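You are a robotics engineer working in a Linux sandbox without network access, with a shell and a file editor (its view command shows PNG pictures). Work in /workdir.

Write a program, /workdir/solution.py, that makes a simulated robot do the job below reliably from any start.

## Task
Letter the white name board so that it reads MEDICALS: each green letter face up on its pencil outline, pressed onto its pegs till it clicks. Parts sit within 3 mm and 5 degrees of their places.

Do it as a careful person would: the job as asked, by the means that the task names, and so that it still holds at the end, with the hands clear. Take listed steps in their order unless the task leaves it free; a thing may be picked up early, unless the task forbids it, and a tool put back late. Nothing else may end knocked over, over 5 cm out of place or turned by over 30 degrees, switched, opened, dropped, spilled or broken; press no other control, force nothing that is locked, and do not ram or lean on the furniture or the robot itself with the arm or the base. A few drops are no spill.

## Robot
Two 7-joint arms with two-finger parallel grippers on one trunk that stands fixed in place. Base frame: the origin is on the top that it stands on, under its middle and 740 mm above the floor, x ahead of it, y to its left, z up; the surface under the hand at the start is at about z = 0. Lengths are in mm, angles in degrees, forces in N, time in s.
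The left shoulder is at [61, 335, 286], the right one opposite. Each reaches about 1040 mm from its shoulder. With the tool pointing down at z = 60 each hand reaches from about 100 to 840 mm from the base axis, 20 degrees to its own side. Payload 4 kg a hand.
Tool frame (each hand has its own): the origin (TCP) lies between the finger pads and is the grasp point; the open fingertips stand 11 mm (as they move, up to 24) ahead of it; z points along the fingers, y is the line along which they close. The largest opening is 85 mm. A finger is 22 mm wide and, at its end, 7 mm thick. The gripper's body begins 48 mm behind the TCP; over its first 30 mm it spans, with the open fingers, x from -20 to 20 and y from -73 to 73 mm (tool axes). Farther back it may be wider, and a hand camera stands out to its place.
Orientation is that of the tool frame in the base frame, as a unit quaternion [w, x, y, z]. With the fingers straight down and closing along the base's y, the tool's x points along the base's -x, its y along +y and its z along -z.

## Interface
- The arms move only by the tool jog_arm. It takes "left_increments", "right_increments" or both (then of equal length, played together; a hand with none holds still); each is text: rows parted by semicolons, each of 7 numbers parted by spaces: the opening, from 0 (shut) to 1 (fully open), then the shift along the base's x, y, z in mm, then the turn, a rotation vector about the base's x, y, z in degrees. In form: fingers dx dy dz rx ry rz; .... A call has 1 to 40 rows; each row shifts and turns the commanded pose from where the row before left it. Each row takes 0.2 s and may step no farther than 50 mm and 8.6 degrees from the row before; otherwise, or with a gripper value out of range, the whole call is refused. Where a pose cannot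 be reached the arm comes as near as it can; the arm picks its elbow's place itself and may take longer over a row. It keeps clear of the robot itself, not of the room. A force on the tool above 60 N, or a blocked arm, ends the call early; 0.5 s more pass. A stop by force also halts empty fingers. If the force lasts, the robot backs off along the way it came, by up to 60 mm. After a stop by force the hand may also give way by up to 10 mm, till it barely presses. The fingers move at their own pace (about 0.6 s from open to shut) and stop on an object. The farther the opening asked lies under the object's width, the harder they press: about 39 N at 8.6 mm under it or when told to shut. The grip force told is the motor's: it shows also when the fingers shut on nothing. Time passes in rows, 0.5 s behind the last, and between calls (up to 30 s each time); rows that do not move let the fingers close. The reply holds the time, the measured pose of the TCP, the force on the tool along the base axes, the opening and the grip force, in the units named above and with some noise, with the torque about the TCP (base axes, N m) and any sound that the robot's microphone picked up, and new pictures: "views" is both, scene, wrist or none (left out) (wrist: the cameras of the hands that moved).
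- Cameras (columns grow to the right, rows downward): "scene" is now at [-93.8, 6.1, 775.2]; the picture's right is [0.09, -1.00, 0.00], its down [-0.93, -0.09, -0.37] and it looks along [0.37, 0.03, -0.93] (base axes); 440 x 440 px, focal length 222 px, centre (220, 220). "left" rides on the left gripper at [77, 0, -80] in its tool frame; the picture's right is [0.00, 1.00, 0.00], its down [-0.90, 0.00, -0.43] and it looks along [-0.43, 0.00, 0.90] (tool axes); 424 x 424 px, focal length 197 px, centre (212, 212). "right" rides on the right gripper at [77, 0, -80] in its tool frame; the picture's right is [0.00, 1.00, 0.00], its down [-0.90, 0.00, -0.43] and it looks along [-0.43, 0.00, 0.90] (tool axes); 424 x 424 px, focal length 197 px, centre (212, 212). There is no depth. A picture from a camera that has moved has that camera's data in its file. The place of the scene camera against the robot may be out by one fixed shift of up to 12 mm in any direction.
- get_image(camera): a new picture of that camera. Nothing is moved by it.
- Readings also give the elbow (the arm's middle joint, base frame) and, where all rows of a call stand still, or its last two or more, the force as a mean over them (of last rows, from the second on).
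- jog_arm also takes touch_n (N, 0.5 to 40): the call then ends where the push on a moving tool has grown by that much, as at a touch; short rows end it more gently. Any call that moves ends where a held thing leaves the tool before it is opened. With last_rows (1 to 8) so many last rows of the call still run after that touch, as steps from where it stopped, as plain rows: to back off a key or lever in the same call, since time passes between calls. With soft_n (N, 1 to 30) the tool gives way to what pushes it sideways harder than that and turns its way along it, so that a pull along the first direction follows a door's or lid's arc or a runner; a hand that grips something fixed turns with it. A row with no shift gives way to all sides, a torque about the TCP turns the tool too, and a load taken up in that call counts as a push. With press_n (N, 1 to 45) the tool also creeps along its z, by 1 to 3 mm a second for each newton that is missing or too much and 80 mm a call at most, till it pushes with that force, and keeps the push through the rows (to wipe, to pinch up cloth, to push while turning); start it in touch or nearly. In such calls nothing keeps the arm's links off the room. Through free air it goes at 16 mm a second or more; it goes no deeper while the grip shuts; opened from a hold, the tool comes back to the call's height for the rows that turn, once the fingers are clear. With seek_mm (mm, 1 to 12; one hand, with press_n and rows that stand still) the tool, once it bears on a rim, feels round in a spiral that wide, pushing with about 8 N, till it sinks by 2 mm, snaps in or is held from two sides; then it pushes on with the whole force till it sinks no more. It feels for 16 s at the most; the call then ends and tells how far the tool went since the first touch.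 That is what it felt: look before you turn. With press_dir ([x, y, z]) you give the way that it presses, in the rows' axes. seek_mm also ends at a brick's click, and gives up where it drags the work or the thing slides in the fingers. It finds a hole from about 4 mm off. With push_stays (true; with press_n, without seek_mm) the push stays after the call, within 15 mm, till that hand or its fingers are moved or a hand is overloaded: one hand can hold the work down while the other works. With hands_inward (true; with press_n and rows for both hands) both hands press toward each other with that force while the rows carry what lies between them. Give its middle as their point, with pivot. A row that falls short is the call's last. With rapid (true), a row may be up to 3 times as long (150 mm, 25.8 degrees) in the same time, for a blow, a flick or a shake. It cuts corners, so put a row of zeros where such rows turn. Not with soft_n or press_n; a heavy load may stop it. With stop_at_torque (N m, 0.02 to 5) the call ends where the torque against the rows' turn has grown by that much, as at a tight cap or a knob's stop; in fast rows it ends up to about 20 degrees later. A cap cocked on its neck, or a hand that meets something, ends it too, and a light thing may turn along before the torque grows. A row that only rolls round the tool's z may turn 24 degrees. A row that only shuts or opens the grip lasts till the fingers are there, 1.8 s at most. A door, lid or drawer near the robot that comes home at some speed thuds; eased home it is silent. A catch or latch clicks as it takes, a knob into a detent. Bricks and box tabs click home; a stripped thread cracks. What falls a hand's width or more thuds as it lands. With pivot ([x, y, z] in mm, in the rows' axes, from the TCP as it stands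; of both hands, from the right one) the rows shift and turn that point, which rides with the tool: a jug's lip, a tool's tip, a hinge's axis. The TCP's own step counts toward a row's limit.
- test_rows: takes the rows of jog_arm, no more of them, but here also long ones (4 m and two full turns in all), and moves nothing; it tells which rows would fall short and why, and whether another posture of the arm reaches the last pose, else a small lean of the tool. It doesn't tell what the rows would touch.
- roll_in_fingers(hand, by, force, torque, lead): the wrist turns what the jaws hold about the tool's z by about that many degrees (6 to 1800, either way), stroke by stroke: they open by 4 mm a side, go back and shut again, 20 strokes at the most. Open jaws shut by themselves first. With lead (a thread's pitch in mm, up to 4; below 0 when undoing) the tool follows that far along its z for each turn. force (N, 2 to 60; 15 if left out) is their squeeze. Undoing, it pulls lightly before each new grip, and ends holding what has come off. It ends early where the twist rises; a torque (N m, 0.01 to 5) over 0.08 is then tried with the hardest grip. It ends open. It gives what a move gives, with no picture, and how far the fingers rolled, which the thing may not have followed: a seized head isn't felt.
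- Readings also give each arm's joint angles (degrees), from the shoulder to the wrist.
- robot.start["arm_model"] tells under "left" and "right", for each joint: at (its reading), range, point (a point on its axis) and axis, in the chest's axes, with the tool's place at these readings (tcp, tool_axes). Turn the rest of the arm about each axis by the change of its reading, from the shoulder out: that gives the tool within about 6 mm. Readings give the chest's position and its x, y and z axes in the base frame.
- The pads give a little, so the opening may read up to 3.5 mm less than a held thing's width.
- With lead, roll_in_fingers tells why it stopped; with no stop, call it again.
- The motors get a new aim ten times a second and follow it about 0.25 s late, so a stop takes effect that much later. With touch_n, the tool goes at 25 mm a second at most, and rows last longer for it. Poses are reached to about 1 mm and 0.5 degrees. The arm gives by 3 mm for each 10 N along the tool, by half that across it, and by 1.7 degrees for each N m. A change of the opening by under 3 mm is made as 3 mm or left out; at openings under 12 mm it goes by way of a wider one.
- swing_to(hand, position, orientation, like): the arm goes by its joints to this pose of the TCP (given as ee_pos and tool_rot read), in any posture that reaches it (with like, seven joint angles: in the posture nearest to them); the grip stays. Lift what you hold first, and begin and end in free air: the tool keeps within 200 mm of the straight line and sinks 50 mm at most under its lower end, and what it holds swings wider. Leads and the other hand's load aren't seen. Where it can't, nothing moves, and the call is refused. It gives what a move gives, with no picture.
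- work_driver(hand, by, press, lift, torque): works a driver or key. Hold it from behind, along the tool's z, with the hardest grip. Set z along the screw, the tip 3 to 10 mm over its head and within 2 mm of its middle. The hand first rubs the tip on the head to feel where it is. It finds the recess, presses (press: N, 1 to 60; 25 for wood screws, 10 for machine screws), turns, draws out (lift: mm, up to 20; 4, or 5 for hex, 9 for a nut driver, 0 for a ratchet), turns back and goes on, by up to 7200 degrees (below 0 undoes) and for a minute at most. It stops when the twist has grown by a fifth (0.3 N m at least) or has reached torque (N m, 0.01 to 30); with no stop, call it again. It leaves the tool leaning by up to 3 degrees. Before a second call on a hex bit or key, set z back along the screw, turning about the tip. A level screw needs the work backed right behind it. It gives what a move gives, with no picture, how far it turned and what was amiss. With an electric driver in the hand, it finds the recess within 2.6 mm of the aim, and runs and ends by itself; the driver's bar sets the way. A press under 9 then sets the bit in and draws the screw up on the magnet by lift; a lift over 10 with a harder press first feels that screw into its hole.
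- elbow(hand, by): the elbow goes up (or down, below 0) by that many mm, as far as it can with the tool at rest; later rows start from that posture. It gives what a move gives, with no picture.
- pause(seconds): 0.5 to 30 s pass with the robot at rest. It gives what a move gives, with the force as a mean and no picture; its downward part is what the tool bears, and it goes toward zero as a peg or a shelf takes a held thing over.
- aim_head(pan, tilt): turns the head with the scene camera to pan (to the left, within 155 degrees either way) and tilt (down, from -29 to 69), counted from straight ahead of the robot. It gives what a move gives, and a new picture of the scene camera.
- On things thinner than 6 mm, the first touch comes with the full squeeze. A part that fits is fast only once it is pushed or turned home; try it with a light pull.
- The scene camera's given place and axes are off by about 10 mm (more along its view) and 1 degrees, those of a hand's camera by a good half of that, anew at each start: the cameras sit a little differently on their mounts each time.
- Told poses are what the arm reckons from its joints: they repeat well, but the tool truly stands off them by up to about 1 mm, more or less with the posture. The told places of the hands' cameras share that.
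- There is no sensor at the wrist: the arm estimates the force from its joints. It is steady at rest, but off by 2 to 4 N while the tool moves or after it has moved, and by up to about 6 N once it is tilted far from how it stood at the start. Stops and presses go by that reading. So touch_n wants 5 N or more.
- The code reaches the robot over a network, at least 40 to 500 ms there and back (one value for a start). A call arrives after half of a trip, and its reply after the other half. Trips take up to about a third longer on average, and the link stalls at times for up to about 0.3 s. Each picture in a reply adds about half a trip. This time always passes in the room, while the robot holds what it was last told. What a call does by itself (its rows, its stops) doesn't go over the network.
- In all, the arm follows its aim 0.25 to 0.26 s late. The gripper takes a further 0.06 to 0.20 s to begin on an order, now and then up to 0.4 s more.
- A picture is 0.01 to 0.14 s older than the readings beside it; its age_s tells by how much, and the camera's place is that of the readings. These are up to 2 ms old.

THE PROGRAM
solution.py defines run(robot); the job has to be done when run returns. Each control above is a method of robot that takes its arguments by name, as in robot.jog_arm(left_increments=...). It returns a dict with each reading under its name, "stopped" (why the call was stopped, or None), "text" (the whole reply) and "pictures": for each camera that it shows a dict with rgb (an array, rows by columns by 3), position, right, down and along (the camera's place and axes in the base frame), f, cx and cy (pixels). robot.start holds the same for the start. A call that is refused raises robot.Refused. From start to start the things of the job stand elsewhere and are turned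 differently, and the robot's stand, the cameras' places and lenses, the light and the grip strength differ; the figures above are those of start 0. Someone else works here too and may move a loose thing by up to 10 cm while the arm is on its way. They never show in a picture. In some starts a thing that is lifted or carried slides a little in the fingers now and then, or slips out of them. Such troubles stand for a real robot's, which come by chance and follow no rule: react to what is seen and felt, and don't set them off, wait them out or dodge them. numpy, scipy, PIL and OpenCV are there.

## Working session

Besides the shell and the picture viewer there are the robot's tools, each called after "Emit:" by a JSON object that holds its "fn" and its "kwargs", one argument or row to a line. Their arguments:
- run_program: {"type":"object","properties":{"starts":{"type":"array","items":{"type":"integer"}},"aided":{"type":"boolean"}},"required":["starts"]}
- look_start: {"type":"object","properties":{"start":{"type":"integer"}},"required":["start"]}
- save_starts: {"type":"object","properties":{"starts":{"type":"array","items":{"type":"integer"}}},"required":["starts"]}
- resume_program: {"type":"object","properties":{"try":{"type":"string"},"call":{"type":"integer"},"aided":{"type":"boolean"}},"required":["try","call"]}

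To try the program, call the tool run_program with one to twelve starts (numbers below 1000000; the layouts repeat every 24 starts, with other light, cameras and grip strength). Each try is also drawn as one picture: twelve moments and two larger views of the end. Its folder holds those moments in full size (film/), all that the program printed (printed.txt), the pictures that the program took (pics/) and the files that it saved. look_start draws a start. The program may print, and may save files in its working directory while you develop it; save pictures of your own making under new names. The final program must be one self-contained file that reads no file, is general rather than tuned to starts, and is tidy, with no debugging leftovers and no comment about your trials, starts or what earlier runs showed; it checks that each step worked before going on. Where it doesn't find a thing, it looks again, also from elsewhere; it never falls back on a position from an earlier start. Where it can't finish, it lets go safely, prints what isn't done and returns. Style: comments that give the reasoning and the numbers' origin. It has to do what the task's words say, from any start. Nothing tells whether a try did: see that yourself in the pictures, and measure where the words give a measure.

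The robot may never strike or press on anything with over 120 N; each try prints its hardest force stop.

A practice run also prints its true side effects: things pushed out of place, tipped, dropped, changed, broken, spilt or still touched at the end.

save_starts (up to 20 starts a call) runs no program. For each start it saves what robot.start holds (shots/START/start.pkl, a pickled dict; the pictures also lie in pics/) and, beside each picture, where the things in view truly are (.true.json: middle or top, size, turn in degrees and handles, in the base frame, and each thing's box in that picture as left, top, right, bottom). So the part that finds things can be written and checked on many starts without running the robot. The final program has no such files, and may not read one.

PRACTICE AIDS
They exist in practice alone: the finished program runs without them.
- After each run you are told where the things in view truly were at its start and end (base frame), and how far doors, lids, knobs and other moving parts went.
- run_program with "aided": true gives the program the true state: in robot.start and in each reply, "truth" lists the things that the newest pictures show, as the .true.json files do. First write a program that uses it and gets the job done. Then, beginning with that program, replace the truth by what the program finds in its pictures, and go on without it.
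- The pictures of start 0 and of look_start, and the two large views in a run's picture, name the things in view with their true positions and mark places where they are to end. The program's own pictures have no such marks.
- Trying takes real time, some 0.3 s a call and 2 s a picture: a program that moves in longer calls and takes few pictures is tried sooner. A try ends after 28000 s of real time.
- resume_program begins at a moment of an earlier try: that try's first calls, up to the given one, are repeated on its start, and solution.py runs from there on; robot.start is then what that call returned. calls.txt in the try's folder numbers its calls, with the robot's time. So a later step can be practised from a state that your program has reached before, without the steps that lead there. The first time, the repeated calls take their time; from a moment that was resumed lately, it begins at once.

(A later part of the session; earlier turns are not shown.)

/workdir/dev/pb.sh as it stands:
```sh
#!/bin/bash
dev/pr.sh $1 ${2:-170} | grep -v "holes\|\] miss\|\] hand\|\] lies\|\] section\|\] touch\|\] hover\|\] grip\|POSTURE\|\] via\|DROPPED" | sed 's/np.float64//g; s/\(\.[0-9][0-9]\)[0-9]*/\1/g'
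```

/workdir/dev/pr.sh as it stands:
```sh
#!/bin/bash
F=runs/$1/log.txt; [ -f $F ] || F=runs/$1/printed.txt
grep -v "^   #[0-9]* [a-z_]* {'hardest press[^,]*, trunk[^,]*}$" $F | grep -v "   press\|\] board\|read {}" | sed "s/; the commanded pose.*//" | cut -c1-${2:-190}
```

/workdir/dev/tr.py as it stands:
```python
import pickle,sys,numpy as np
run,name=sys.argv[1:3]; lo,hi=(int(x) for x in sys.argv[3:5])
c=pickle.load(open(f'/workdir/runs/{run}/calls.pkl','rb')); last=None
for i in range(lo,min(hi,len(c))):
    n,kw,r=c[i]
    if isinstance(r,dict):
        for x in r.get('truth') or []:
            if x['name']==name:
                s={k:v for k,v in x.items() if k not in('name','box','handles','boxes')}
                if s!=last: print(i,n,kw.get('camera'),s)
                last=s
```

Emit:
{"fn": "run_program", "kwargs": {
  "starts": [336,337,338,339,340,341,342,343,344,345,346,347],
  "aided": true
}}

```text
start 336: the program ran to its end; ended at 1612 s after 717 calls; force stops 0; side effects: none; picture: runs/042_start336/film.png
truly, at the start (base frame, mm): name board middle [206.0, -38.0, 13.0], turned -83.0 degrees; letter m middle [402.0, -133.0, 8.0], turned 145.0 degrees; letter e middle [546.0, -142.0, 8.0], turned -65.0 degrees; letter d middle [331.0, 397.0, 8.0], turned 163.0 degrees; letter i middle [349.0, -5.0, 7.0], turned 163.0 degrees; letter c middle [357.0, -275.0, 8.0], turned 60.0 degrees; letter a middle [453.0, -248.0, 8.0], turned -30.0 degrees; letter l middle [424.0, 125.0, 8.0], turned 94.0 degrees; letter s middle [509.0, 89.0, 8.0], turned -1.0 degrees; cross screwdriver middle [348.0, -405.0, 15.0], turned -180.0 degrees; insulating tape middle [660.0, -190.0, 10.0], turned 90.0 degrees; name slat middle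 [468.0, -540.0, 6.0], turned -90.0 degrees; hours slat middle [406.0, -550.0, 6.0], turned -90.0 degrees; leaflet middle [632.0, -630.0, 133.0], turned -90.0 degrees; steel parts dish middle [640.0, -20.0, 21.0], turned 90.0 degrees; spring clamp middle [670.0, 181.0, 12.0], turned -110.0 degrees
truly, at the end (base frame, mm): name board middle [207.0, -38.0, 13.0], turned -83.0 degrees; letter m middle [168.0, 128.0, 26.0], turned -83.0 degrees; letter e middle [175.0, 70.0, 26.0], turned -83.0 degrees; letter d middle [181.0, 17.0, 26.0], turned -84.0 degrees; letter i middle [185.0, -24.0, 26.0], turned -84.0 degrees; letter c middle [190.0, -64.0, 26.0], turned -83.0 degrees; letter a middle [196.0, -117.0, 26.0], turned -84.0 degrees; letter l middle [495.0, 11.0, 8.0], turned 120.0 degrees; letter s middle [207.0, -214.0, 26.0], turned -83.0 degrees
Not done: L | troubles 9 ['A slipped out of the fingers', "amera doesn't find the board", 'e right hand lost its letter', 'he left hand lost its letter']

start 337: the program ran to its end; ended at 674 s after 294 calls; force stops 0; side effects: none; picture: runs/042_start337/film.png
truly, at the start (base frame, mm): name board middle [269.0, 60.0, 13.0], turned 83.0 degrees; letter m middle [503.0, 211.0, 8.0], turned 151.0 degrees; letter e middle [421.0, 13.0, 8.0], turned -88.0 degrees; letter d middle [552.0, 322.0, 8.0], turned -45.0 degrees; letter i middle [449.0, -178.0, 7.0], turned -23.0 degrees; letter c middle [519.0, -190.0, 8.0], turned 9.0 degrees; letter a middle [499.0, 104.0, 8.0], turned 130.0 degrees; letter l middle [335.0, 377.0, 8.0], turned 116.0 degrees; letter s middle [442.0, 385.0, 8.0], turned -108.0 degrees; spring clamp middle [670.0, 281.0, 12.0], turned -110.0 degrees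; duct tape middle [640.0, 480.0, 24.0], turned 90.0 degrees; steel parts dish middle [640.0, 80.0, 21.0], turned 90.0 degrees; cross screwdriver middle [348.0, -305.0, 15.0], turned -180.0 degrees; insulating tape middle [660.0, -90.0, 10.0], turned 90.0 degrees; name slat middle [468.0, -440.0, 6.0], turned -90.0 degrees
truly, at the end (base frame, mm): name board middle [270.0, 60.0, 13.0], turned 83.0 degrees; letter m middle [268.0, -110.0, 26.0], turned 83.0 degrees; letter e middle [275.0, -53.0, 26.0], turned 83.0 degrees; letter d middle [282.0, 0.0, 26.0], turned 83.0 degrees; letter i middle [287.0, 41.0, 26.0], turned 83.0 degrees; letter c middle [292.0, 81.0, 26.0], turned 83.0 degrees; letter a middle [299.0, 134.0, 26.0], turned 83.0 degrees; letter l middle [306.0, 185.0, 26.0], turned 84.0 degrees; letter s middle [312.0, 231.0, 26.0], turned -98.0 degrees
The board reads MEDICALS. | troubles 6 ['e right hand lost its letter', 'he left hand lost its letter']

start 338: the program ran to its end; ended at 941 s after 394 calls; force stops 0; side effects: none; picture: runs/042_start338/film.png
truly, at the start (base frame, mm): name board middle [251.0, -33.0, 13.0], turned 85.0 degrees; letter m middle [531.0, -101.0, 8.0], turned -169.0 degrees; letter e middle [400.0, -118.0, 8.0], turned -93.0 degrees; letter d middle [412.0, 359.0, 8.0], turned -6.0 degrees; letter i middle [454.0, -238.0, 7.0], turned 131.0 degrees; letter c middle [442.0, -23.0, 8.0], turned -54.0 degrees; letter a middle [412.0, 77.0, 8.0], turned -148.0 degrees; letter l middle [280.0, 282.0, 8.0], turned -149.0 degrees; letter s middle [487.0, 269.0, 8.0], turned -137.0 degrees; cross screwdriver middle [348.0, -305.0, 15.0], turned -180.0 degrees; name slat middle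 [468.0, -440.0, 6.0], turned -90.0 degrees; hours slat middle [406.0, -450.0, 6.0], turned -90.0 degrees; leaflet middle [632.0, -530.0, 133.0], turned -90.0 degrees; insulating tape middle [660.0, -90.0, 10.0], turned 90.0 degrees; steel parts dish middle [640.0, 80.0, 21.0], turned 90.0 degrees; door sign board middle [293.0, -490.0, 12.0], turned -90.0 degrees
truly, at the end (base frame, mm): name board middle [251.0, -33.0, 13.0], turned 85.0 degrees; letter m middle [256.0, -203.0, 26.0], turned 85.0 degrees; letter e middle [261.0, -145.0, 26.0], turned 85.0 degrees; letter d middle [266.0, -92.0, 26.0], turned 85.0 degrees; letter i middle [270.0, -51.0, 26.0], turned -95.0 degrees; letter c middle [273.0, -11.0, 26.0], turned 85.0 degrees; letter a middle [278.0, 42.0, 26.0], turned 85.0 degrees; letter l middle [282.0, 94.0, 26.0], turned 85.0 degrees; letter s middle [286.0, 140.0, 26.0], turned -95.0 degrees
The board reads MEDICALS. | troubles 11 ['A slipped out of the fingers', 'I slipped out of the fingers', 'e right hand lost its letter', 'he left hand lost its letter', 't be made out in the fingers']

start 339: the program ran to its end; ended at 624 s after 290 calls; force stops 0; side effects: none; picture: runs/042_start339/film.png
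truly, at the start (base frame, mm): name board middle [274.0, -16.0, 13.0], turned -84.0 degrees; letter m middle [415.0, 202.0, 8.0], turned -174.0 degrees; letter e middle [465.0, -207.0, 8.0], turned -166.0 degrees; letter d middle [509.0, -101.0, 8.0], turned 77.0 degrees; letter i middle [574.0, -185.0, 7.0], turned 26.0 degrees; letter c middle [435.0, -327.0, 8.0], turned 115.0 degrees; letter a middle [462.0, 25.0, 8.0], turned -127.0 degrees; letter l middle [261.0, 310.0, 8.0], turned -6.0 degrees; letter s middle [439.0, 281.0, 8.0], turned 22.0 degrees; spring clamp middle [670.0, 181.0, 12.0], turned -110.0 degrees; steel parts dish middle [640.0, -20.0, 21.0], turned 90.0 degrees; insulating tape middle [660.0, -190.0, 10.0], turned 90.0 degrees; cross screwdriver middle [348.0, -405.0, 15.0], turned -180.0 degrees; duct tape middle [640.0, 380.0, 24.0], turned 90.0 degrees
truly, at the end (base frame, mm): name board middle [275.0, -16.0, 13.0], turned -84.0 degrees; letter m middle [237.0, 150.0, 26.0], turned -84.0 degrees; letter e middle [243.0, 93.0, 26.0], turned -84.0 degrees; letter d middle [249.0, 40.0, 26.0], turned -84.0 degrees; letter i middle [253.0, -1.0, 26.0], turned -84.0 degrees; letter c middle [257.0, -41.0, 26.0], turned -84.0 degrees; letter a middle [263.0, -94.0, 26.0], turned -85.0 degrees; letter l middle [268.0, -146.0, 26.0], turned -84.0 degrees; letter s middle [273.0, -192.0, 26.0], turned -84.0 degrees
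The board reads MEDICALS. | troubles 3 ['e right hand lost its letter', "ingers didn't close on the D"]

start 340: the program ran to its end; ended at 1247 s after 591 calls; force stops 0; side effects: door board was pushed out of place; picture: runs/042_start340/film.png
truly, at the start (base frame, mm): name board middle [223.0, 19.0, 13.0], turned -93.0 degrees; letter m middle [497.0, -152.0, 8.0], turned 3.0 degrees; letter e middle [363.0, -183.0, 8.0], turned 113.0 degrees; letter d middle [429.0, 217.0, 8.0], turned 1.0 degrees; letter i middle [464.0, -245.0, 7.0], turned -103.0 degrees; letter c middle [387.0, -297.0, 8.0], turned 98.0 degrees; letter a middle [400.0, 45.0, 8.0], turned -29.0 degrees; letter l middle [161.0, 347.0, 8.0], turned 12.0 degrees; letter s middle [405.0, 315.0, 8.0], turned -95.0 degrees; insulating tape middle [610.0, -140.0, 10.0], turned 90.0 degrees; cross screwdriver middle [298.0, -355.0, 15.0], turned -180.0 degrees; spring clamp middle [620.0, 231.0, 12.0], turned -110.0 degrees; steel parts dish middle [590.0, 30.0, 21.0], turned 90.0 degrees; name slat middle [418.0, -490.0, 6.0], turned -90.0 degrees; duct tape middle [590.0, 430.0, 24.0], turned 90.0 degrees
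truly, at the end (base frame, mm): name board middle [224.0, 19.0, 13.0], turned -93.0 degrees; letter m middle [212.0, 189.0, 26.0], turned -93.0 degrees; letter e middle [209.0, 131.0, 26.0], turned -93.0 degrees; letter d middle [207.0, 78.0, 26.0], turned -94.0 degrees; letter i middle [521.0, 8.0, 8.0], turned 19.0 degrees; letter c middle [203.0, -3.0, 26.0], turned -93.0 degrees; letter a middle [200.0, -56.0, 26.0], turned -93.0 degrees; letter l middle [197.0, -108.0, 26.0], turned -93.0 degrees; letter s middle [195.0, -154.0, 26.0], turned 87.0 degrees
Not done: I | troubles 10 ["didn't get where it was sent", 'e right hand lost its letter', 'he left hand lost its letter']

start 341: the program ran to its end; ended at 631 s after 313 calls; force stops 0; side effects: none; picture: runs/042_start341/film.png
truly, at the start (base frame, mm): name board middle [213.0, 52.0, 13.0], turned -93.0 degrees; letter m middle [348.0, -143.0, 8.0], turned -176.0 degrees; letter e middle [553.0, -83.0, 8.0], turned 20.0 degrees; letter d middle [353.0, 378.0, 8.0], turned 0.0 degrees; letter i middle [409.0, 11.0, 7.0], turned -9.0 degrees; letter c middle [485.0, -231.0, 8.0], turned -5.0 degrees; letter a middle [369.0, 111.0, 8.0], turned -154.0 degrees; letter l middle [511.0, 272.0, 8.0], turned 82.0 degrees; letter s middle [372.0, 510.0, 8.0], turned -179.0 degrees; duct tape middle [640.0, 480.0, 24.0], turned 90.0 degrees; insulating tape middle [660.0, -90.0, 10.0], turned 90.0 degrees; steel parts dish middle [640.0, 80.0, 21.0], turned 90.0 degrees; spring clamp middle [670.0, 281.0, 12.0], turned -110.0 degrees; cross screwdriver middle [348.0, -305.0, 15.0], turned -180.0 degrees
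truly, at the end (base frame, mm): name board middle [213.0, 52.0, 13.0], turned -93.0 degrees; letter m middle [201.0, 221.0, 26.0], turned -93.0 degrees; letter e middle [198.0, 163.0, 26.0], turned -92.0 degrees; letter d middle [195.0, 110.0, 26.0], turned -92.0 degrees; letter i middle [194.0, 69.0, 26.0], turned -93.0 degrees; letter c middle [192.0, 29.0, 26.0], turned -93.0 degrees; letter a middle [189.0, -24.0, 26.0], turned -93.0 degrees; letter l middle [187.0, -76.0, 26.0], turned -93.0 degrees; letter s middle [185.0, -122.0, 26.0], turned 87.0 degrees
The board reads MEDICALS. | troubles 7 ['e right hand lost its letter', 'he left hand lost its letter', "ingers didn't close on the S"]

start 342: the program ran to its end; ended at 624 s after 313 calls; force stops 0; side effects: none; picture: runs/042_start342/film.png
truly, at the start (base frame, mm): name board middle [280.0, 78.0, 13.0], turned -85.0 degrees; letter m middle [429.0, 55.0, 8.0], turned -121.0 degrees; letter e middle [520.0, 47.0, 8.0], turned -171.0 degrees; letter d middle [521.0, 202.0, 8.0], turned 108.0 degrees; letter i middle [563.0, -245.0, 7.0], turned -168.0 degrees; letter c middle [549.0, -81.0, 8.0], turned 118.0 degrees; letter a middle [418.0, -171.0, 8.0], turned -16.0 degrees; letter l middle [479.0, 387.0, 8.0], turned -157.0 degrees; letter s middle [447.0, 156.0, 8.0], turned -180.0 degrees; cross screwdriver middle [348.0, -305.0, 15.0], turned -180.0 degrees; insulating tape middle [660.0, -90.0, 10.0], turned 90.0 degrees; steel parts dish middle [640.0, 80.0, 21.0], turned 90.0 degrees; name slat middle [468.0, -440.0, 6.0], turned -90.0 degrees; hours slat middle [406.0, -450.0, 6.0], turned -90.0 degrees; spring clamp middle [670.0, 281.0, 12.0], turned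 -110.0 degrees
truly, at the end (base frame, mm): name board middle [280.0, 78.0, 13.0], turned -85.0 degrees; letter m middle [246.0, 244.0, 26.0], turned -86.0 degrees; letter e middle [251.0, 187.0, 26.0], turned -85.0 degrees; letter d middle [256.0, 134.0, 26.0], turned -85.0 degrees; letter i middle [259.0, 92.0, 26.0], turned -85.0 degrees; letter c middle [262.0, 53.0, 26.0], turned -85.0 degrees; letter a middle [267.0, -1.0, 26.0], turned -85.0 degrees; letter l middle [271.0, -53.0, 26.0], turned -85.0 degrees; letter s middle [275.0, -98.0, 26.0], turned 95.0 degrees
The board reads MEDICALS. | troubles 6 ['e right hand lost its letter', 'he left hand lost its letter']

start 343: the program ran to its end; ended at 679 s after 322 calls; force stops 0; side effects: none; picture: runs/042_start343/film.png
truly, at the start (base frame, mm): name board middle [216.0, -39.0, 13.0], turned -91.0 degrees; letter m middle [403.0, 122.0, 8.0], turned 8.0 degrees; letter e middle [377.0, -175.0, 8.0], turned -155.0 degrees; letter d middle [463.0, -71.0, 8.0], turned -27.0 degrees; letter i middle [322.0, -334.0, 7.0], turned -74.0 degrees; letter c middle [439.0, -257.0, 8.0], turned 172.0 degrees; letter a middle [378.0, -85.0, 8.0], turned -118.0 degrees; letter l middle [346.0, 270.0, 8.0], turned 46.0 degrees; letter s middle [352.0, 3.0, 8.0], turned -26.0 degrees; leaflet middle [582.0, -680.0, 133.0], turned -90.0 degrees; steel parts dish middle [590.0, -70.0, 21.0], turned 90.0 degrees; name slat middle [418.0, -590.0, 6.0], turned -90.0 degrees; spring clamp middle [620.0, 131.0, 12.0], turned -110.0 degrees; hours slat middle [356.0, -600.0, 6.0], turned -90.0 degrees; cross screwdriver middle [298.0, -455.0, 15.0], turned -180.0 degrees; insulating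 tape middle [610.0, -240.0, 10.0], turned 90.0 degrees
truly, at the end (base frame, mm): name board middle [216.0, -39.0, 13.0], turned -91.0 degrees; letter m middle [200.0, 130.0, 26.0], turned -91.0 degrees; letter e middle [199.0, 72.0, 26.0], turned -91.0 degrees; letter d middle [197.0, 19.0, 26.0], turned -91.0 degrees; letter i middle [197.0, -22.0, 26.0], turned 89.0 degrees; letter c middle [196.0, -62.0, 26.0], turned -91.0 degrees; letter a middle [194.0, -116.0, 26.0], turned -92.0 degrees; letter l middle [193.0, -168.0, 26.0], turned -92.0 degrees; letter s middle [192.0, -214.0, 26.0], turned -91.0 degrees
The board reads MEDICALS. | troubles 7 ['e right hand lost its letter', 'he left hand lost its letter', "ingers didn't close on the C"]

start 344: the program ran to its end; ended at 979 s after 446 calls; force stops 0; side effects: none; picture: runs/042_start344/film.png
truly, at the start (base frame, mm): name board middle [536.0, 535.0, 13.0], turned -150.0 degrees; letter m middle [930.0, 702.0, 8.0], turned -177.0 degrees; letter e middle [707.0, 165.0, 8.0], turned -64.0 degrees; letter d middle [735.0, 286.0, 8.0], turned -180.0 degrees; letter i middle [597.0, 234.0, 7.0], turned 59.0 degrees; letter c middle [589.0, 126.0, 8.0], turned 57.0 degrees; letter a middle [680.0, 379.0, 8.0], turned -108.0 degrees; letter l middle [808.0, 570.0, 8.0], turned 127.0 degrees; letter s middle [770.0, 443.0, 8.0], turned -171.0 degrees; name slat middle [373.0, -6.0, 6.0], turned -135.0 degrees; hours slat middle [322.0, 31.0, 6.0], turned -135.0 degrees; cross screwdriver middle [384.0, 175.0, 15.0], turned 135.0 degrees; leaflet middle [425.0, -185.0, 133.0], turned -135.0 degrees; door sign board middle [214.0, 83.0, 12.0], turned -135.0 degrees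; shutter middle [202.0, -89.0, 11.0], turned -135.0 degrees; end bar middle [243.0, -137.0, 8.0], turned -45.0 degrees
truly, at the end (base frame, mm): name board middle [534.0, 543.0, 13.0], turned -150.0 degrees; letter m middle [670.0, 646.0, 26.0], turned -150.0 degrees; letter e middle [620.0, 616.0, 26.0], turned -150.0 degrees; letter d middle [574.0, 590.0, 26.0], turned -150.0 degrees; letter i middle [538.0, 569.0, 26.0], turned 30.0 degrees; letter c middle [504.0, 548.0, 26.0], turned -150.0 degrees; letter a middle [457.0, 522.0, 26.0], turned -150.0 degrees; letter l middle [413.0, 495.0, 26.0], turned -150.0 degrees; letter s middle [373.0, 472.0, 26.0], turned -150.0 degrees; leaflet middle [425.0, -185.0, 133.0], turned -135.0 degrees
The board reads MEDICALS. | troubles 9 ["didn't get where it was sent", 'e right hand lost its letter', 'he left hand lost its letter']

start 345: the program ran to its end; ended at 564 s after 281 calls; force stops 0; side effects: none; picture: runs/042_start345/film.png
truly, at the start (base frame, mm): name board middle [201.0, 4.0, 13.0], turned -77.0 degrees; letter m middle [453.0, 391.0, 8.0], turned 153.0 degrees; letter e middle [500.0, 42.0, 8.0], turned 2.0 degrees; letter d middle [372.0, 66.0, 8.0], turned -144.0 degrees; letter i middle [527.0, 141.0, 7.0], turned -27.0 degrees; letter c middle [419.0, -237.0, 8.0], turned 173.0 degrees; letter a middle [444.0, -77.0, 8.0], turned -104.0 degrees; letter l middle [383.0, 285.0, 8.0], turned 59.0 degrees; letter s middle [400.0, 178.0, 8.0], turned 19.0 degrees; duct tape middle [640.0, 380.0, 24.0], turned 90.0 degrees; spring clamp middle [670.0, 181.0, 12.0], turned -110.0 degrees; steel parts dish middle [640.0, -20.0, 21.0], turned 90.0 degrees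; insulating tape middle [660.0, -190.0, 10.0], turned 90.0 degrees; cross screwdriver middle [348.0, -405.0, 15.0], turned -180.0 degrees
truly, at the end (base frame, mm): name board middle [201.0, 4.0, 13.0], turned -77.0 degrees; letter m middle [144.0, 164.0, 26.0], turned -77.0 degrees; letter e middle [157.0, 107.0, 26.0], turned -77.0 degrees; letter d middle [169.0, 56.0, 26.0], turned -77.0 degrees; letter i middle [178.0, 15.0, 26.0], turned 103.0 degrees; letter c middle [187.0, -24.0, 26.0], turned -77.0 degrees; letter a middle [199.0, -76.0, 26.0], turned -77.0 degrees; letter l middle [211.0, -126.0, 26.0], turned -77.0 degrees; letter s middle [221.0, -171.0, 26.0], turned -77.0 degrees
The board reads MEDICALS. | troubles 4 ['e right hand lost its letter', 'he left hand lost its letter']

start 346: the program ran to its end; ended at 707 s after 327 calls; force stops 0; side effects: none; picture: runs/042_start346/film.png
truly, at the start (base frame, mm): name board middle [555.0, 581.0, 13.0], turned -153.0 degrees; letter m middle [597.0, 265.0, 8.0], turned -66.0 degrees; letter e middle [521.0, 184.0, 8.0], turned -127.0 degrees; letter d middle [977.0, 608.0, 8.0], turned 52.0 degrees; letter i middle [722.0, 159.0, 7.0], turned 126.0 degrees; letter c middle [689.0, 415.0, 8.0], turned -145.0 degrees; letter a middle [758.0, 469.0, 8.0], turned 8.0 degrees; letter l middle [874.0, 559.0, 8.0], turned 111.0 degrees; letter s middle [781.0, 328.0, 8.0], turned -52.0 degrees; leaflet middle [425.0, -185.0, 133.0], turned -135.0 degrees; name slat middle [373.0, -6.0, 6.0], turned -135.0 degrees; hours slat middle [322.0, 31.0, 6.0], turned -135.0 degrees; cross screwdriver middle [384.0, 175.0, 15.0], turned 135.0 degrees; door sign board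 middle [214.0, 83.0, 12.0], turned -135.0 degrees; end bar middle [243.0, -137.0, 8.0], turned -45.0 degrees; shutter middle [202.0, -89.0, 11.0], turned -135.0 degrees
truly, at the end (base frame, mm): name board middle [557.0, 582.0, 13.0], turned -153.0 degrees; letter m middle [699.0, 677.0, 26.0], turned -153.0 degrees; letter e middle [647.0, 650.0, 26.0], turned -153.0 degrees; letter d middle [600.0, 626.0, 26.0], turned -153.0 degrees; letter i middle [563.0, 607.0, 26.0], turned 27.0 degrees; letter c middle [527.0, 589.0, 26.0], turned -153.0 degrees; letter a middle [479.0, 565.0, 26.0], turned -153.0 degrees; letter l middle [433.0, 541.0, 26.0], turned -153.0 degrees; letter s middle [392.0, 520.0, 26.0], turned 27.0 degrees; leaflet middle [425.0, -185.0, 133.0], turned -135.0 degrees
The board reads MEDICALS. | troubles 5 ['he left hand lost its letter']

start 347: the program ran to its end; ended at 610 s after 304 calls; force stops 0; side effects: none; picture: runs/042_start347/film.png
truly, at the start (base frame, mm): name board middle [263.0, 112.0, 13.0], turned -91.0 degrees; letter m middle [409.0, 177.0, 8.0], turned -25.0 degrees; letter e middle [348.0, -172.0, 8.0], turned 116.0 degrees; letter d middle [496.0, 338.0, 8.0], turned -90.0 degrees; letter i middle [494.0, -102.0, 7.0], turned 178.0 degrees; letter c middle [600.0, -151.0, 8.0], turned -109.0 degrees; letter a middle [427.0, 87.0, 8.0], turned -69.0 degrees; letter l middle [423.0, 392.0, 8.0], turned 88.0 degrees; letter s middle [427.0, -44.0, 8.0], turned -57.0 degrees; cross screwdriver middle [348.0, -255.0, 15.0], turned -180.0 degrees; steel parts dish middle [640.0, 130.0, 21.0], turned 90.0 degrees; name slat middle [468.0, -390.0, 6.0], turned -90.0 degrees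; insulating tape middle [660.0, -40.0, 10.0], turned 90.0 degrees; hours slat middle [406.0, -400.0, 6.0], turned -90.0 degrees; spring clamp middle [670.0, 331.0, 12.0], turned -110.0 degrees; door sign board middle [293.0, -440.0, 12.0], turned -90.0 degrees
truly, at the end (base frame, mm): name board middle [261.0, 114.0, 13.0], turned -90.0 degrees; letter m middle [243.0, 283.0, 26.0], turned -90.0 degrees; letter e middle [242.0, 225.0, 26.0], turned -90.0 degrees; letter d middle [242.0, 172.0, 26.0], turned -91.0 degrees; letter i middle [242.0, 131.0, 26.0], turned -90.0 degrees; letter c middle [241.0, 91.0, 26.0], turned -90.0 degrees; letter a middle [241.0, 37.0, 26.0], turned -91.0 degrees; letter l middle [240.0, -15.0, 26.0], turned -91.0 degrees; letter s middle [240.0, -61.0, 26.0], turned -90.0 degrees
The board reads MEDICALS. | troubles 4 ['e right hand lost its letter', 'he left hand lost its letter', "ingers didn't close on the S"]
```

```bash
cd /workdir; python3 dev/tr.py 042_start336 "letter l" 0 720 | cut -c1-170 | tail -8 | sed "s/'size': [^]]*], //"; dev/pb.sh 042_start336 130 | grep -v "BOARD" | grep "L'\|PLAN L\|DROP\|Trouble\|DRAG\|leads\|footprint\|snap" | tail -40 | cut -c1-130
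```

```text
521 jog_arm None {'centre': [400.0, 0.0, 18.0], 'yaw': -167.0, 'tilt': 90, 'foot_top_z': [0.0, 36.0]}
522 jog_arm None {'centre': [400.0, 0.0, 88.0], 'yaw': -164.0, 'tilt': 90, 'foot_top_z': [70.0, 106.0]}
523 swing_to None {'centre': [604.0, 79.0, 288.0], 'yaw': 145.0, 'tilt': 66, 'foot_top_z': [256.0, 320.0]}
524 swing_to None {'centre': [494.0, 11.0, 84.0], 'yaw': 120.0, 'tilt': 1, 'foot_top_z': [76.0, 92.0]}
526 jog_arm None {'centre': [495.0, 10.0, 63.0], 'yaw': 120.0, 'tilt': 0, 'foot_top_z': [55.0, 71.0]}
527 jog_arm None {'centre': [495.0, 10.0, 20.0], 'yaw': 120.0, 'tilt': 0, 'foot_top_z': [12.0, 29.0]}
528 jog_arm None {'centre': [495.0, 10.0, 9.0], 'yaw': 120.0, 'tilt': 0, 'foot_top_z': [1.0, 17.0]}
529 jog_arm None {'centre': [495.0, 11.0, 8.0], 'yaw': 120.0, 'tilt': 0, 'foot_top_z': [0.0, 16.0]}
[465 t1108] footprint 10.0 [394.37  10.73] 163 19 55 0.4
[465 t1108] footprint 15.0 [394.98   9.4 ] 159 20 53 0.5
[465 t1108] footprint 15.0 [395.     9.27] 159 20 53 0.48
[465 t1108] footprint 20.0 [395.65   7.72] 156 20 51 0.6
[465 t1108] footprint 20.0 [395.54   7.49] 156 20 51 0.57
[465 t1108] footprint 25.0 [395.61   5.51] 152 19 47 0.72
[465 t1108] footprint 25.0 [395.56   5.42] 152 19 47 0.68
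[465 t1108] PLAN L right 5.75 Grip(x=0, y=0, heading=0, width=62, pressing=inf) False tilt 60
[469 t1119] read {'L': ([385.3, 4.9, 2.9], 17)}
[469 t1119] PLAN L right 3.43 Grip(x=-9, y=0, heading=180, width=54, pressing=0) True tilt -10
[472 t1124] read {'I': ([303.2, -31.6, 0.0], 0), 'L': ([373.5, 9.0, 11.9], 43)}
[472 t1124] DRAG I [320.14 -45.43   8.  ] [ 35.   -60.62   0.  ]
[497 t1192] footprint 0.0 [312.93 -40.18] 40 8 50 0.87
[497 t1192] footprint 0.0 [312.93 -40.18] 40 8 50 0.87
[497 t1192] footprint 5.0 [311.95 -38.91] 40 13 57 0.5
[497 t1192] footprint 5.0 [311.95 -38.91] 40 13 57 0.5
[497 t1192] footprint 10.0 [312.57 -39.41] 41 17 58 0.36
[497 t1192] footprint 10.0 [312.57 -39.41] 41 17 58 0.36
[497 t1192] footprint 15.0 [312.65 -39.41] 41 18 58 0.33
[497 t1192] footprint 15.0 [312.65 -39.41] 41 18 58 0.33
[497 t1192] footprint 20.0 [312.77 -40.01] 41 15 56 0.41
[497 t1192] footprint 20.0 [312.77 -40.01] 41 15 56 0.41
[497 t1192] footprint 25.0 [313.7 -40.8] 41 10 52 0.68
[497 t1192] footprint 25.0 [313.7 -40.8] 41 10 52 0.68
[534 t1276] read {'L': ([495.2, 13.2, 0.0], 0)}
[537 t1280] read {'L': ([494.8, 12.6, 0.0], 0)}
   #568 jog_arm {'heard': 'snap'}
[585 t1374] leads [[277.0, -624.0], [685.0, -194.0], [531.0, 10.0], [190.0, 113.0], [208.0, -36.0], [226.0, -185.0]]
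[593 t1388] read {'L': ([492.1, 10.9, 0.0], 0)}
[606 t1414] leads [[276.0, -624.0], [684.0, -195.0], [530.0, 10.0], [192.0, 111.0], [207.0, -39.0], [222.0, -188.0]]
[614 t1433] read {'L': ([494.6, 11.4, 0.0], 0)}
[625 t1456] leads [[277.0, -624.0], [686.0, -194.0], [531.0, 10.0], [191.0, 110.0], [206.0, -39.0], [221.0, -188.0]]
[633 t1471] read {'L': ([492.4, 12.2, 0.0], 0)}
[645 t1496] leads [[277.0, -624.0], [686.0, -194.0], [531.0, 10.0], [188.0, 110.0], [203.0, -39.0], [218.0, -188.0]]
[653 t1510] read {'L': ([493.0, 10.1, 0.0], 0)}
[665 t1534] leads [[277.0, -624.0], [685.0, -195.0], [531.0, 10.0], [190.0, 108.0], [205.0, -41.0], [220.0, -190.0]]
[673 t1549] read {'L': ([494.1, 10.3, 0.0], 0)}
[685 t1574] leads [[277.0, -624.0], [686.0, -195.0], [530.0, 10.0], [192.0, 110.0], [208.0, -39.0], [223.0, -189.0]]
[693 t1588] read {'L': ([492.2, 11.0, 0.0], 0)}
[705 t1611] leads [[277.0, -624.0], [685.0, -194.0], [531.0, 10.0], [190.0, 110.0], [205.0, -40.0], [220.0, -189.0]]
```

```bash
cd /workdir; python3 dev/tr.py 042_start340 "letter i" 0 720 | cut -c1-170 | tail -8 | sed "s/'size': [^]]*], //"; python3 dev/tr.py 042_start340 "door sign board" 0 720 | cut -c1-170 | tail -8 | sed "s/'size': [^]]*], //"; dev/pb.sh 042_start340 130 | grep -v "BOARD" | grep "I'\|PLAN I\|DROP\|Trouble\|DRAG\|leads\|footprint" | tail -52 | cut -c1-125
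```

```text
121 jog_arm None {'centre': [463.0, -244.0, 7.0], 'yaw': -24.0, 'tilt': 90, 'foot_top_z': [0.0, 13.0]}
122 jog_arm None {'centre': [462.0, -245.0, 76.0], 'yaw': -26.0, 'tilt': 90, 'foot_top_z': [69.0, 83.0]}
123 jog_arm None {'centre': [409.0, -215.0, 76.0], 'yaw': -26.0, 'tilt': 90, 'foot_top_z': [69.0, 82.0]}
124 swing_to None {'centre': [443.0, -172.0, 7.0], 'yaw': -156.0, 'tilt': 90, 'foot_top_z': [0.0, 13.0]}
133 jog_arm None {'centre': [443.0, -170.0, 7.0], 'yaw': -67.0, 'tilt': 90, 'foot_top_z': [0.0, 13.0]}
134 jog_arm None {'centre': [442.0, -169.0, 77.0], 'yaw': -73.0, 'tilt': 90, 'foot_top_z': [70.0, 83.0]}
135 jog_arm None {'centre': [442.0, -169.0, 137.0], 'yaw': -63.0, 'tilt': 90, 'foot_top_z': [130.0, 143.0]}
136 swing_to None {'centre': [521.0, 8.0, 8.0], 'yaw': 19.0, 'tilt': 0, 'foot_top_z': [0.0, 16.0]}
12 swing_to None {'centre': [243.0, -540.0, 12.0], 'yaw': -90.0, 'tilt': 0, 'foot_top_z': [0.0, 24.0]}
561 jog_arm None {'centre': [182.0, -546.0, 12.0], 'yaw': -97.0, 'tilt': 0, 'foot_top_z': [0.0, 24.0]}
562 jog_arm None {'centre': [179.0, -545.0, 12.0], 'yaw': -97.0, 'tilt': 0, 'foot_top_z': [0.0, 24.0]}
[315 t665] read {'I': ([529.3, 11.8, 6.2], 90)}
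[315 t665] PLAN I left 0.19 Grip(x=0, y=0, heading=0, width=54, pressing=inf) False tilt 60
[323 t681] read {'I': ([529.5, 11.8, 6.2], 90)}
[323 t681] PLAN I left 0.9 Grip(x=0, y=0, heading=0, width=54, pressing=inf) False tilt 60
[331 t697] read {'I': ([529.1, 12.5, 6.2], 90)}
[331 t697] PLAN I left 1.54 Grip(x=0, y=0, heading=0, width=54, pressing=inf) False tilt 60
[339 t712] read {'I': ([529.0, 12.2, 6.2], 90)}
[339 t712] PLAN I right 1.62 Grip(x=0, y=0, heading=0, width=54, pressing=inf) False tilt 60
[362 t758] leads [[613.0, -140.0], [533.0, 11.0], [206.0, -556.0], [231.0, 168.0], [223.0, 18.0], [215.0, -132.0]]
[370 t774] read {'I': ([520.5, 7.4, 0.0], 0)}
[370 t774] PLAN I right 0.04 Grip(x=0, y=0, heading=180, width=54, pressing=0) True tilt 0
[378 t795] read {'I': ([530.6, 9.4, 6.2], 90)}
[378 t795] PLAN I right 1.78 Grip(x=0, y=0, heading=0, width=54, pressing=inf) False tilt 60
[386 t816] read {'I': ([520.7, 7.9, 0.0], 0)}
[386 t816] PLAN I left 0.6 Grip(x=0, y=0, heading=180, width=54, pressing=0) True tilt 0
[407 t874] leads [[214.0, -586.0], [613.0, -141.0], [533.0, 12.0], [231.0, 169.0], [224.0, 20.0], [216.0, -130.0]]
[432 t933] leads [[215.0, -584.0], [613.0, -140.0], [533.0, 11.0], [231.0, 170.0], [223.0, 20.0], [216.0, -130.0]]
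[452 t971] leads [[215.0, -586.0], [613.0, -140.0], [533.0, 12.0], [231.0, 169.0], [223.0, 20.0], [216.0, -130.0]]
[472 t1008] leads [[215.0, -584.0], [613.0, -141.0], [533.0, 11.0], [232.0, 168.0], [224.0, 19.0], [216.0, -131.0]]
[483 t1028] read {'I': ([529.6, 12.2, 6.2], 90)}
[483 t1028] PLAN I left 2.29 Grip(x=0, y=0, heading=0, width=54, pressing=inf) False tilt 60
[491 t1044] read {'I': ([518.1, 7.9, 0.5], 8)}
[491 t1044] PLAN I left 0.44 Grip(x=0, y=0, heading=0, width=54, pressing=0) True tilt 0
[494 t1050] read {'I': ([520.2, 6.9, 0.0], 0)}
Trouble: the left hand didn't get where it was sent
[500 t1061] read {'I': ([519.9, 6.2, 0.0], 0)}
[500 t1061] PLAN I left 4.5 Grip(x=(0.0), y=(0.0), heading=90, width=(12.54), pressing=
[508 t1075] read {'I': ([520.0, 6.2, 0.0], 0)}
[508 t1075] PLAN I right 5.12 Grip(x=(0.0), y=(0.0), heading=270, width=(12.54), pressi
[528 t1121] footprint 25.0 [ 207.77 -557.6 ] 180 22 67 0.31
[528 t1121] footprint 30.0 [ 207.77 -557.1 ] 0 18 62 0.27
[528 t1121] footprint 35.0 [ 207.77 -557.1 ] 180 14 56 0.39
[528 t1121] footprint 40.0 [ 207.27 -556.6 ] 180 9 51 0.66
[528 t1121] PLAN I right 0.64 Grip(x=0, y=0, heading=0, width=54, pressing=inf) False tilt 60
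Trouble: the right hand didn't get where it was sent
[542 t1153] footprint 25.0 [ 208.05 -557.71] 180 22 67 0.32
[542 t1153] footprint 30.0 [ 207.55 -557.21] 180 17 62 0.29
[542 t1153] footprint 35.0 [ 207.55 -557.21] 180 13 56 0.41
[542 t1153] footprint 40.0 [ 207.55 -556.71] 180 9 51 0.68
[542 t1153] PLAN I right 6.54 Grip(x=0, y=0, heading=90, width=16.0, pressing=inf) False tilt 0
Trouble: the right hand didn't get where it was sent
[556 t1185] footprint 25.0 [ 208.02 -557.23] 180 22 67 0.31
[556 t1185] footprint 30.0 [ 208.02 -557.23] 0 18 61 0.29
[556 t1185] footprint 35.0 [ 207.52 -557.23] 180 13 57 0.4
[556 t1185] footprint 40.0 [ 207.52 -556.23] 180 9 51 0.62
[556 t1185] PLAN I right 24.34 Grip(x=0, y=0, heading=0, width=54, pressing=inf) False tilt 60
[556 t1185] DRAG I [ 208.02 -581.98    5.48] [-70.   0.   0.]
[571 t1228] footprint 25.0 [ 141.27 -560.79] 173 23 68 0.34
[571 t1228] footprint 30.0 [ 141.09 -561.77] 173 18 63 0.3
[571 t1228] footprint 35.0 [ 140.97 -562.69] 173 12 58 0.47
[571 t1228] footprint 40.0 [ 140.65 -563.47] 173 8 52 0.86
[579 t1246] leads [[613.0, -141.0], [533.0, 11.0], [139.0, -542.0], [231.0, 168.0], [223.0, 18.0], [215.0, -132.0]]
```

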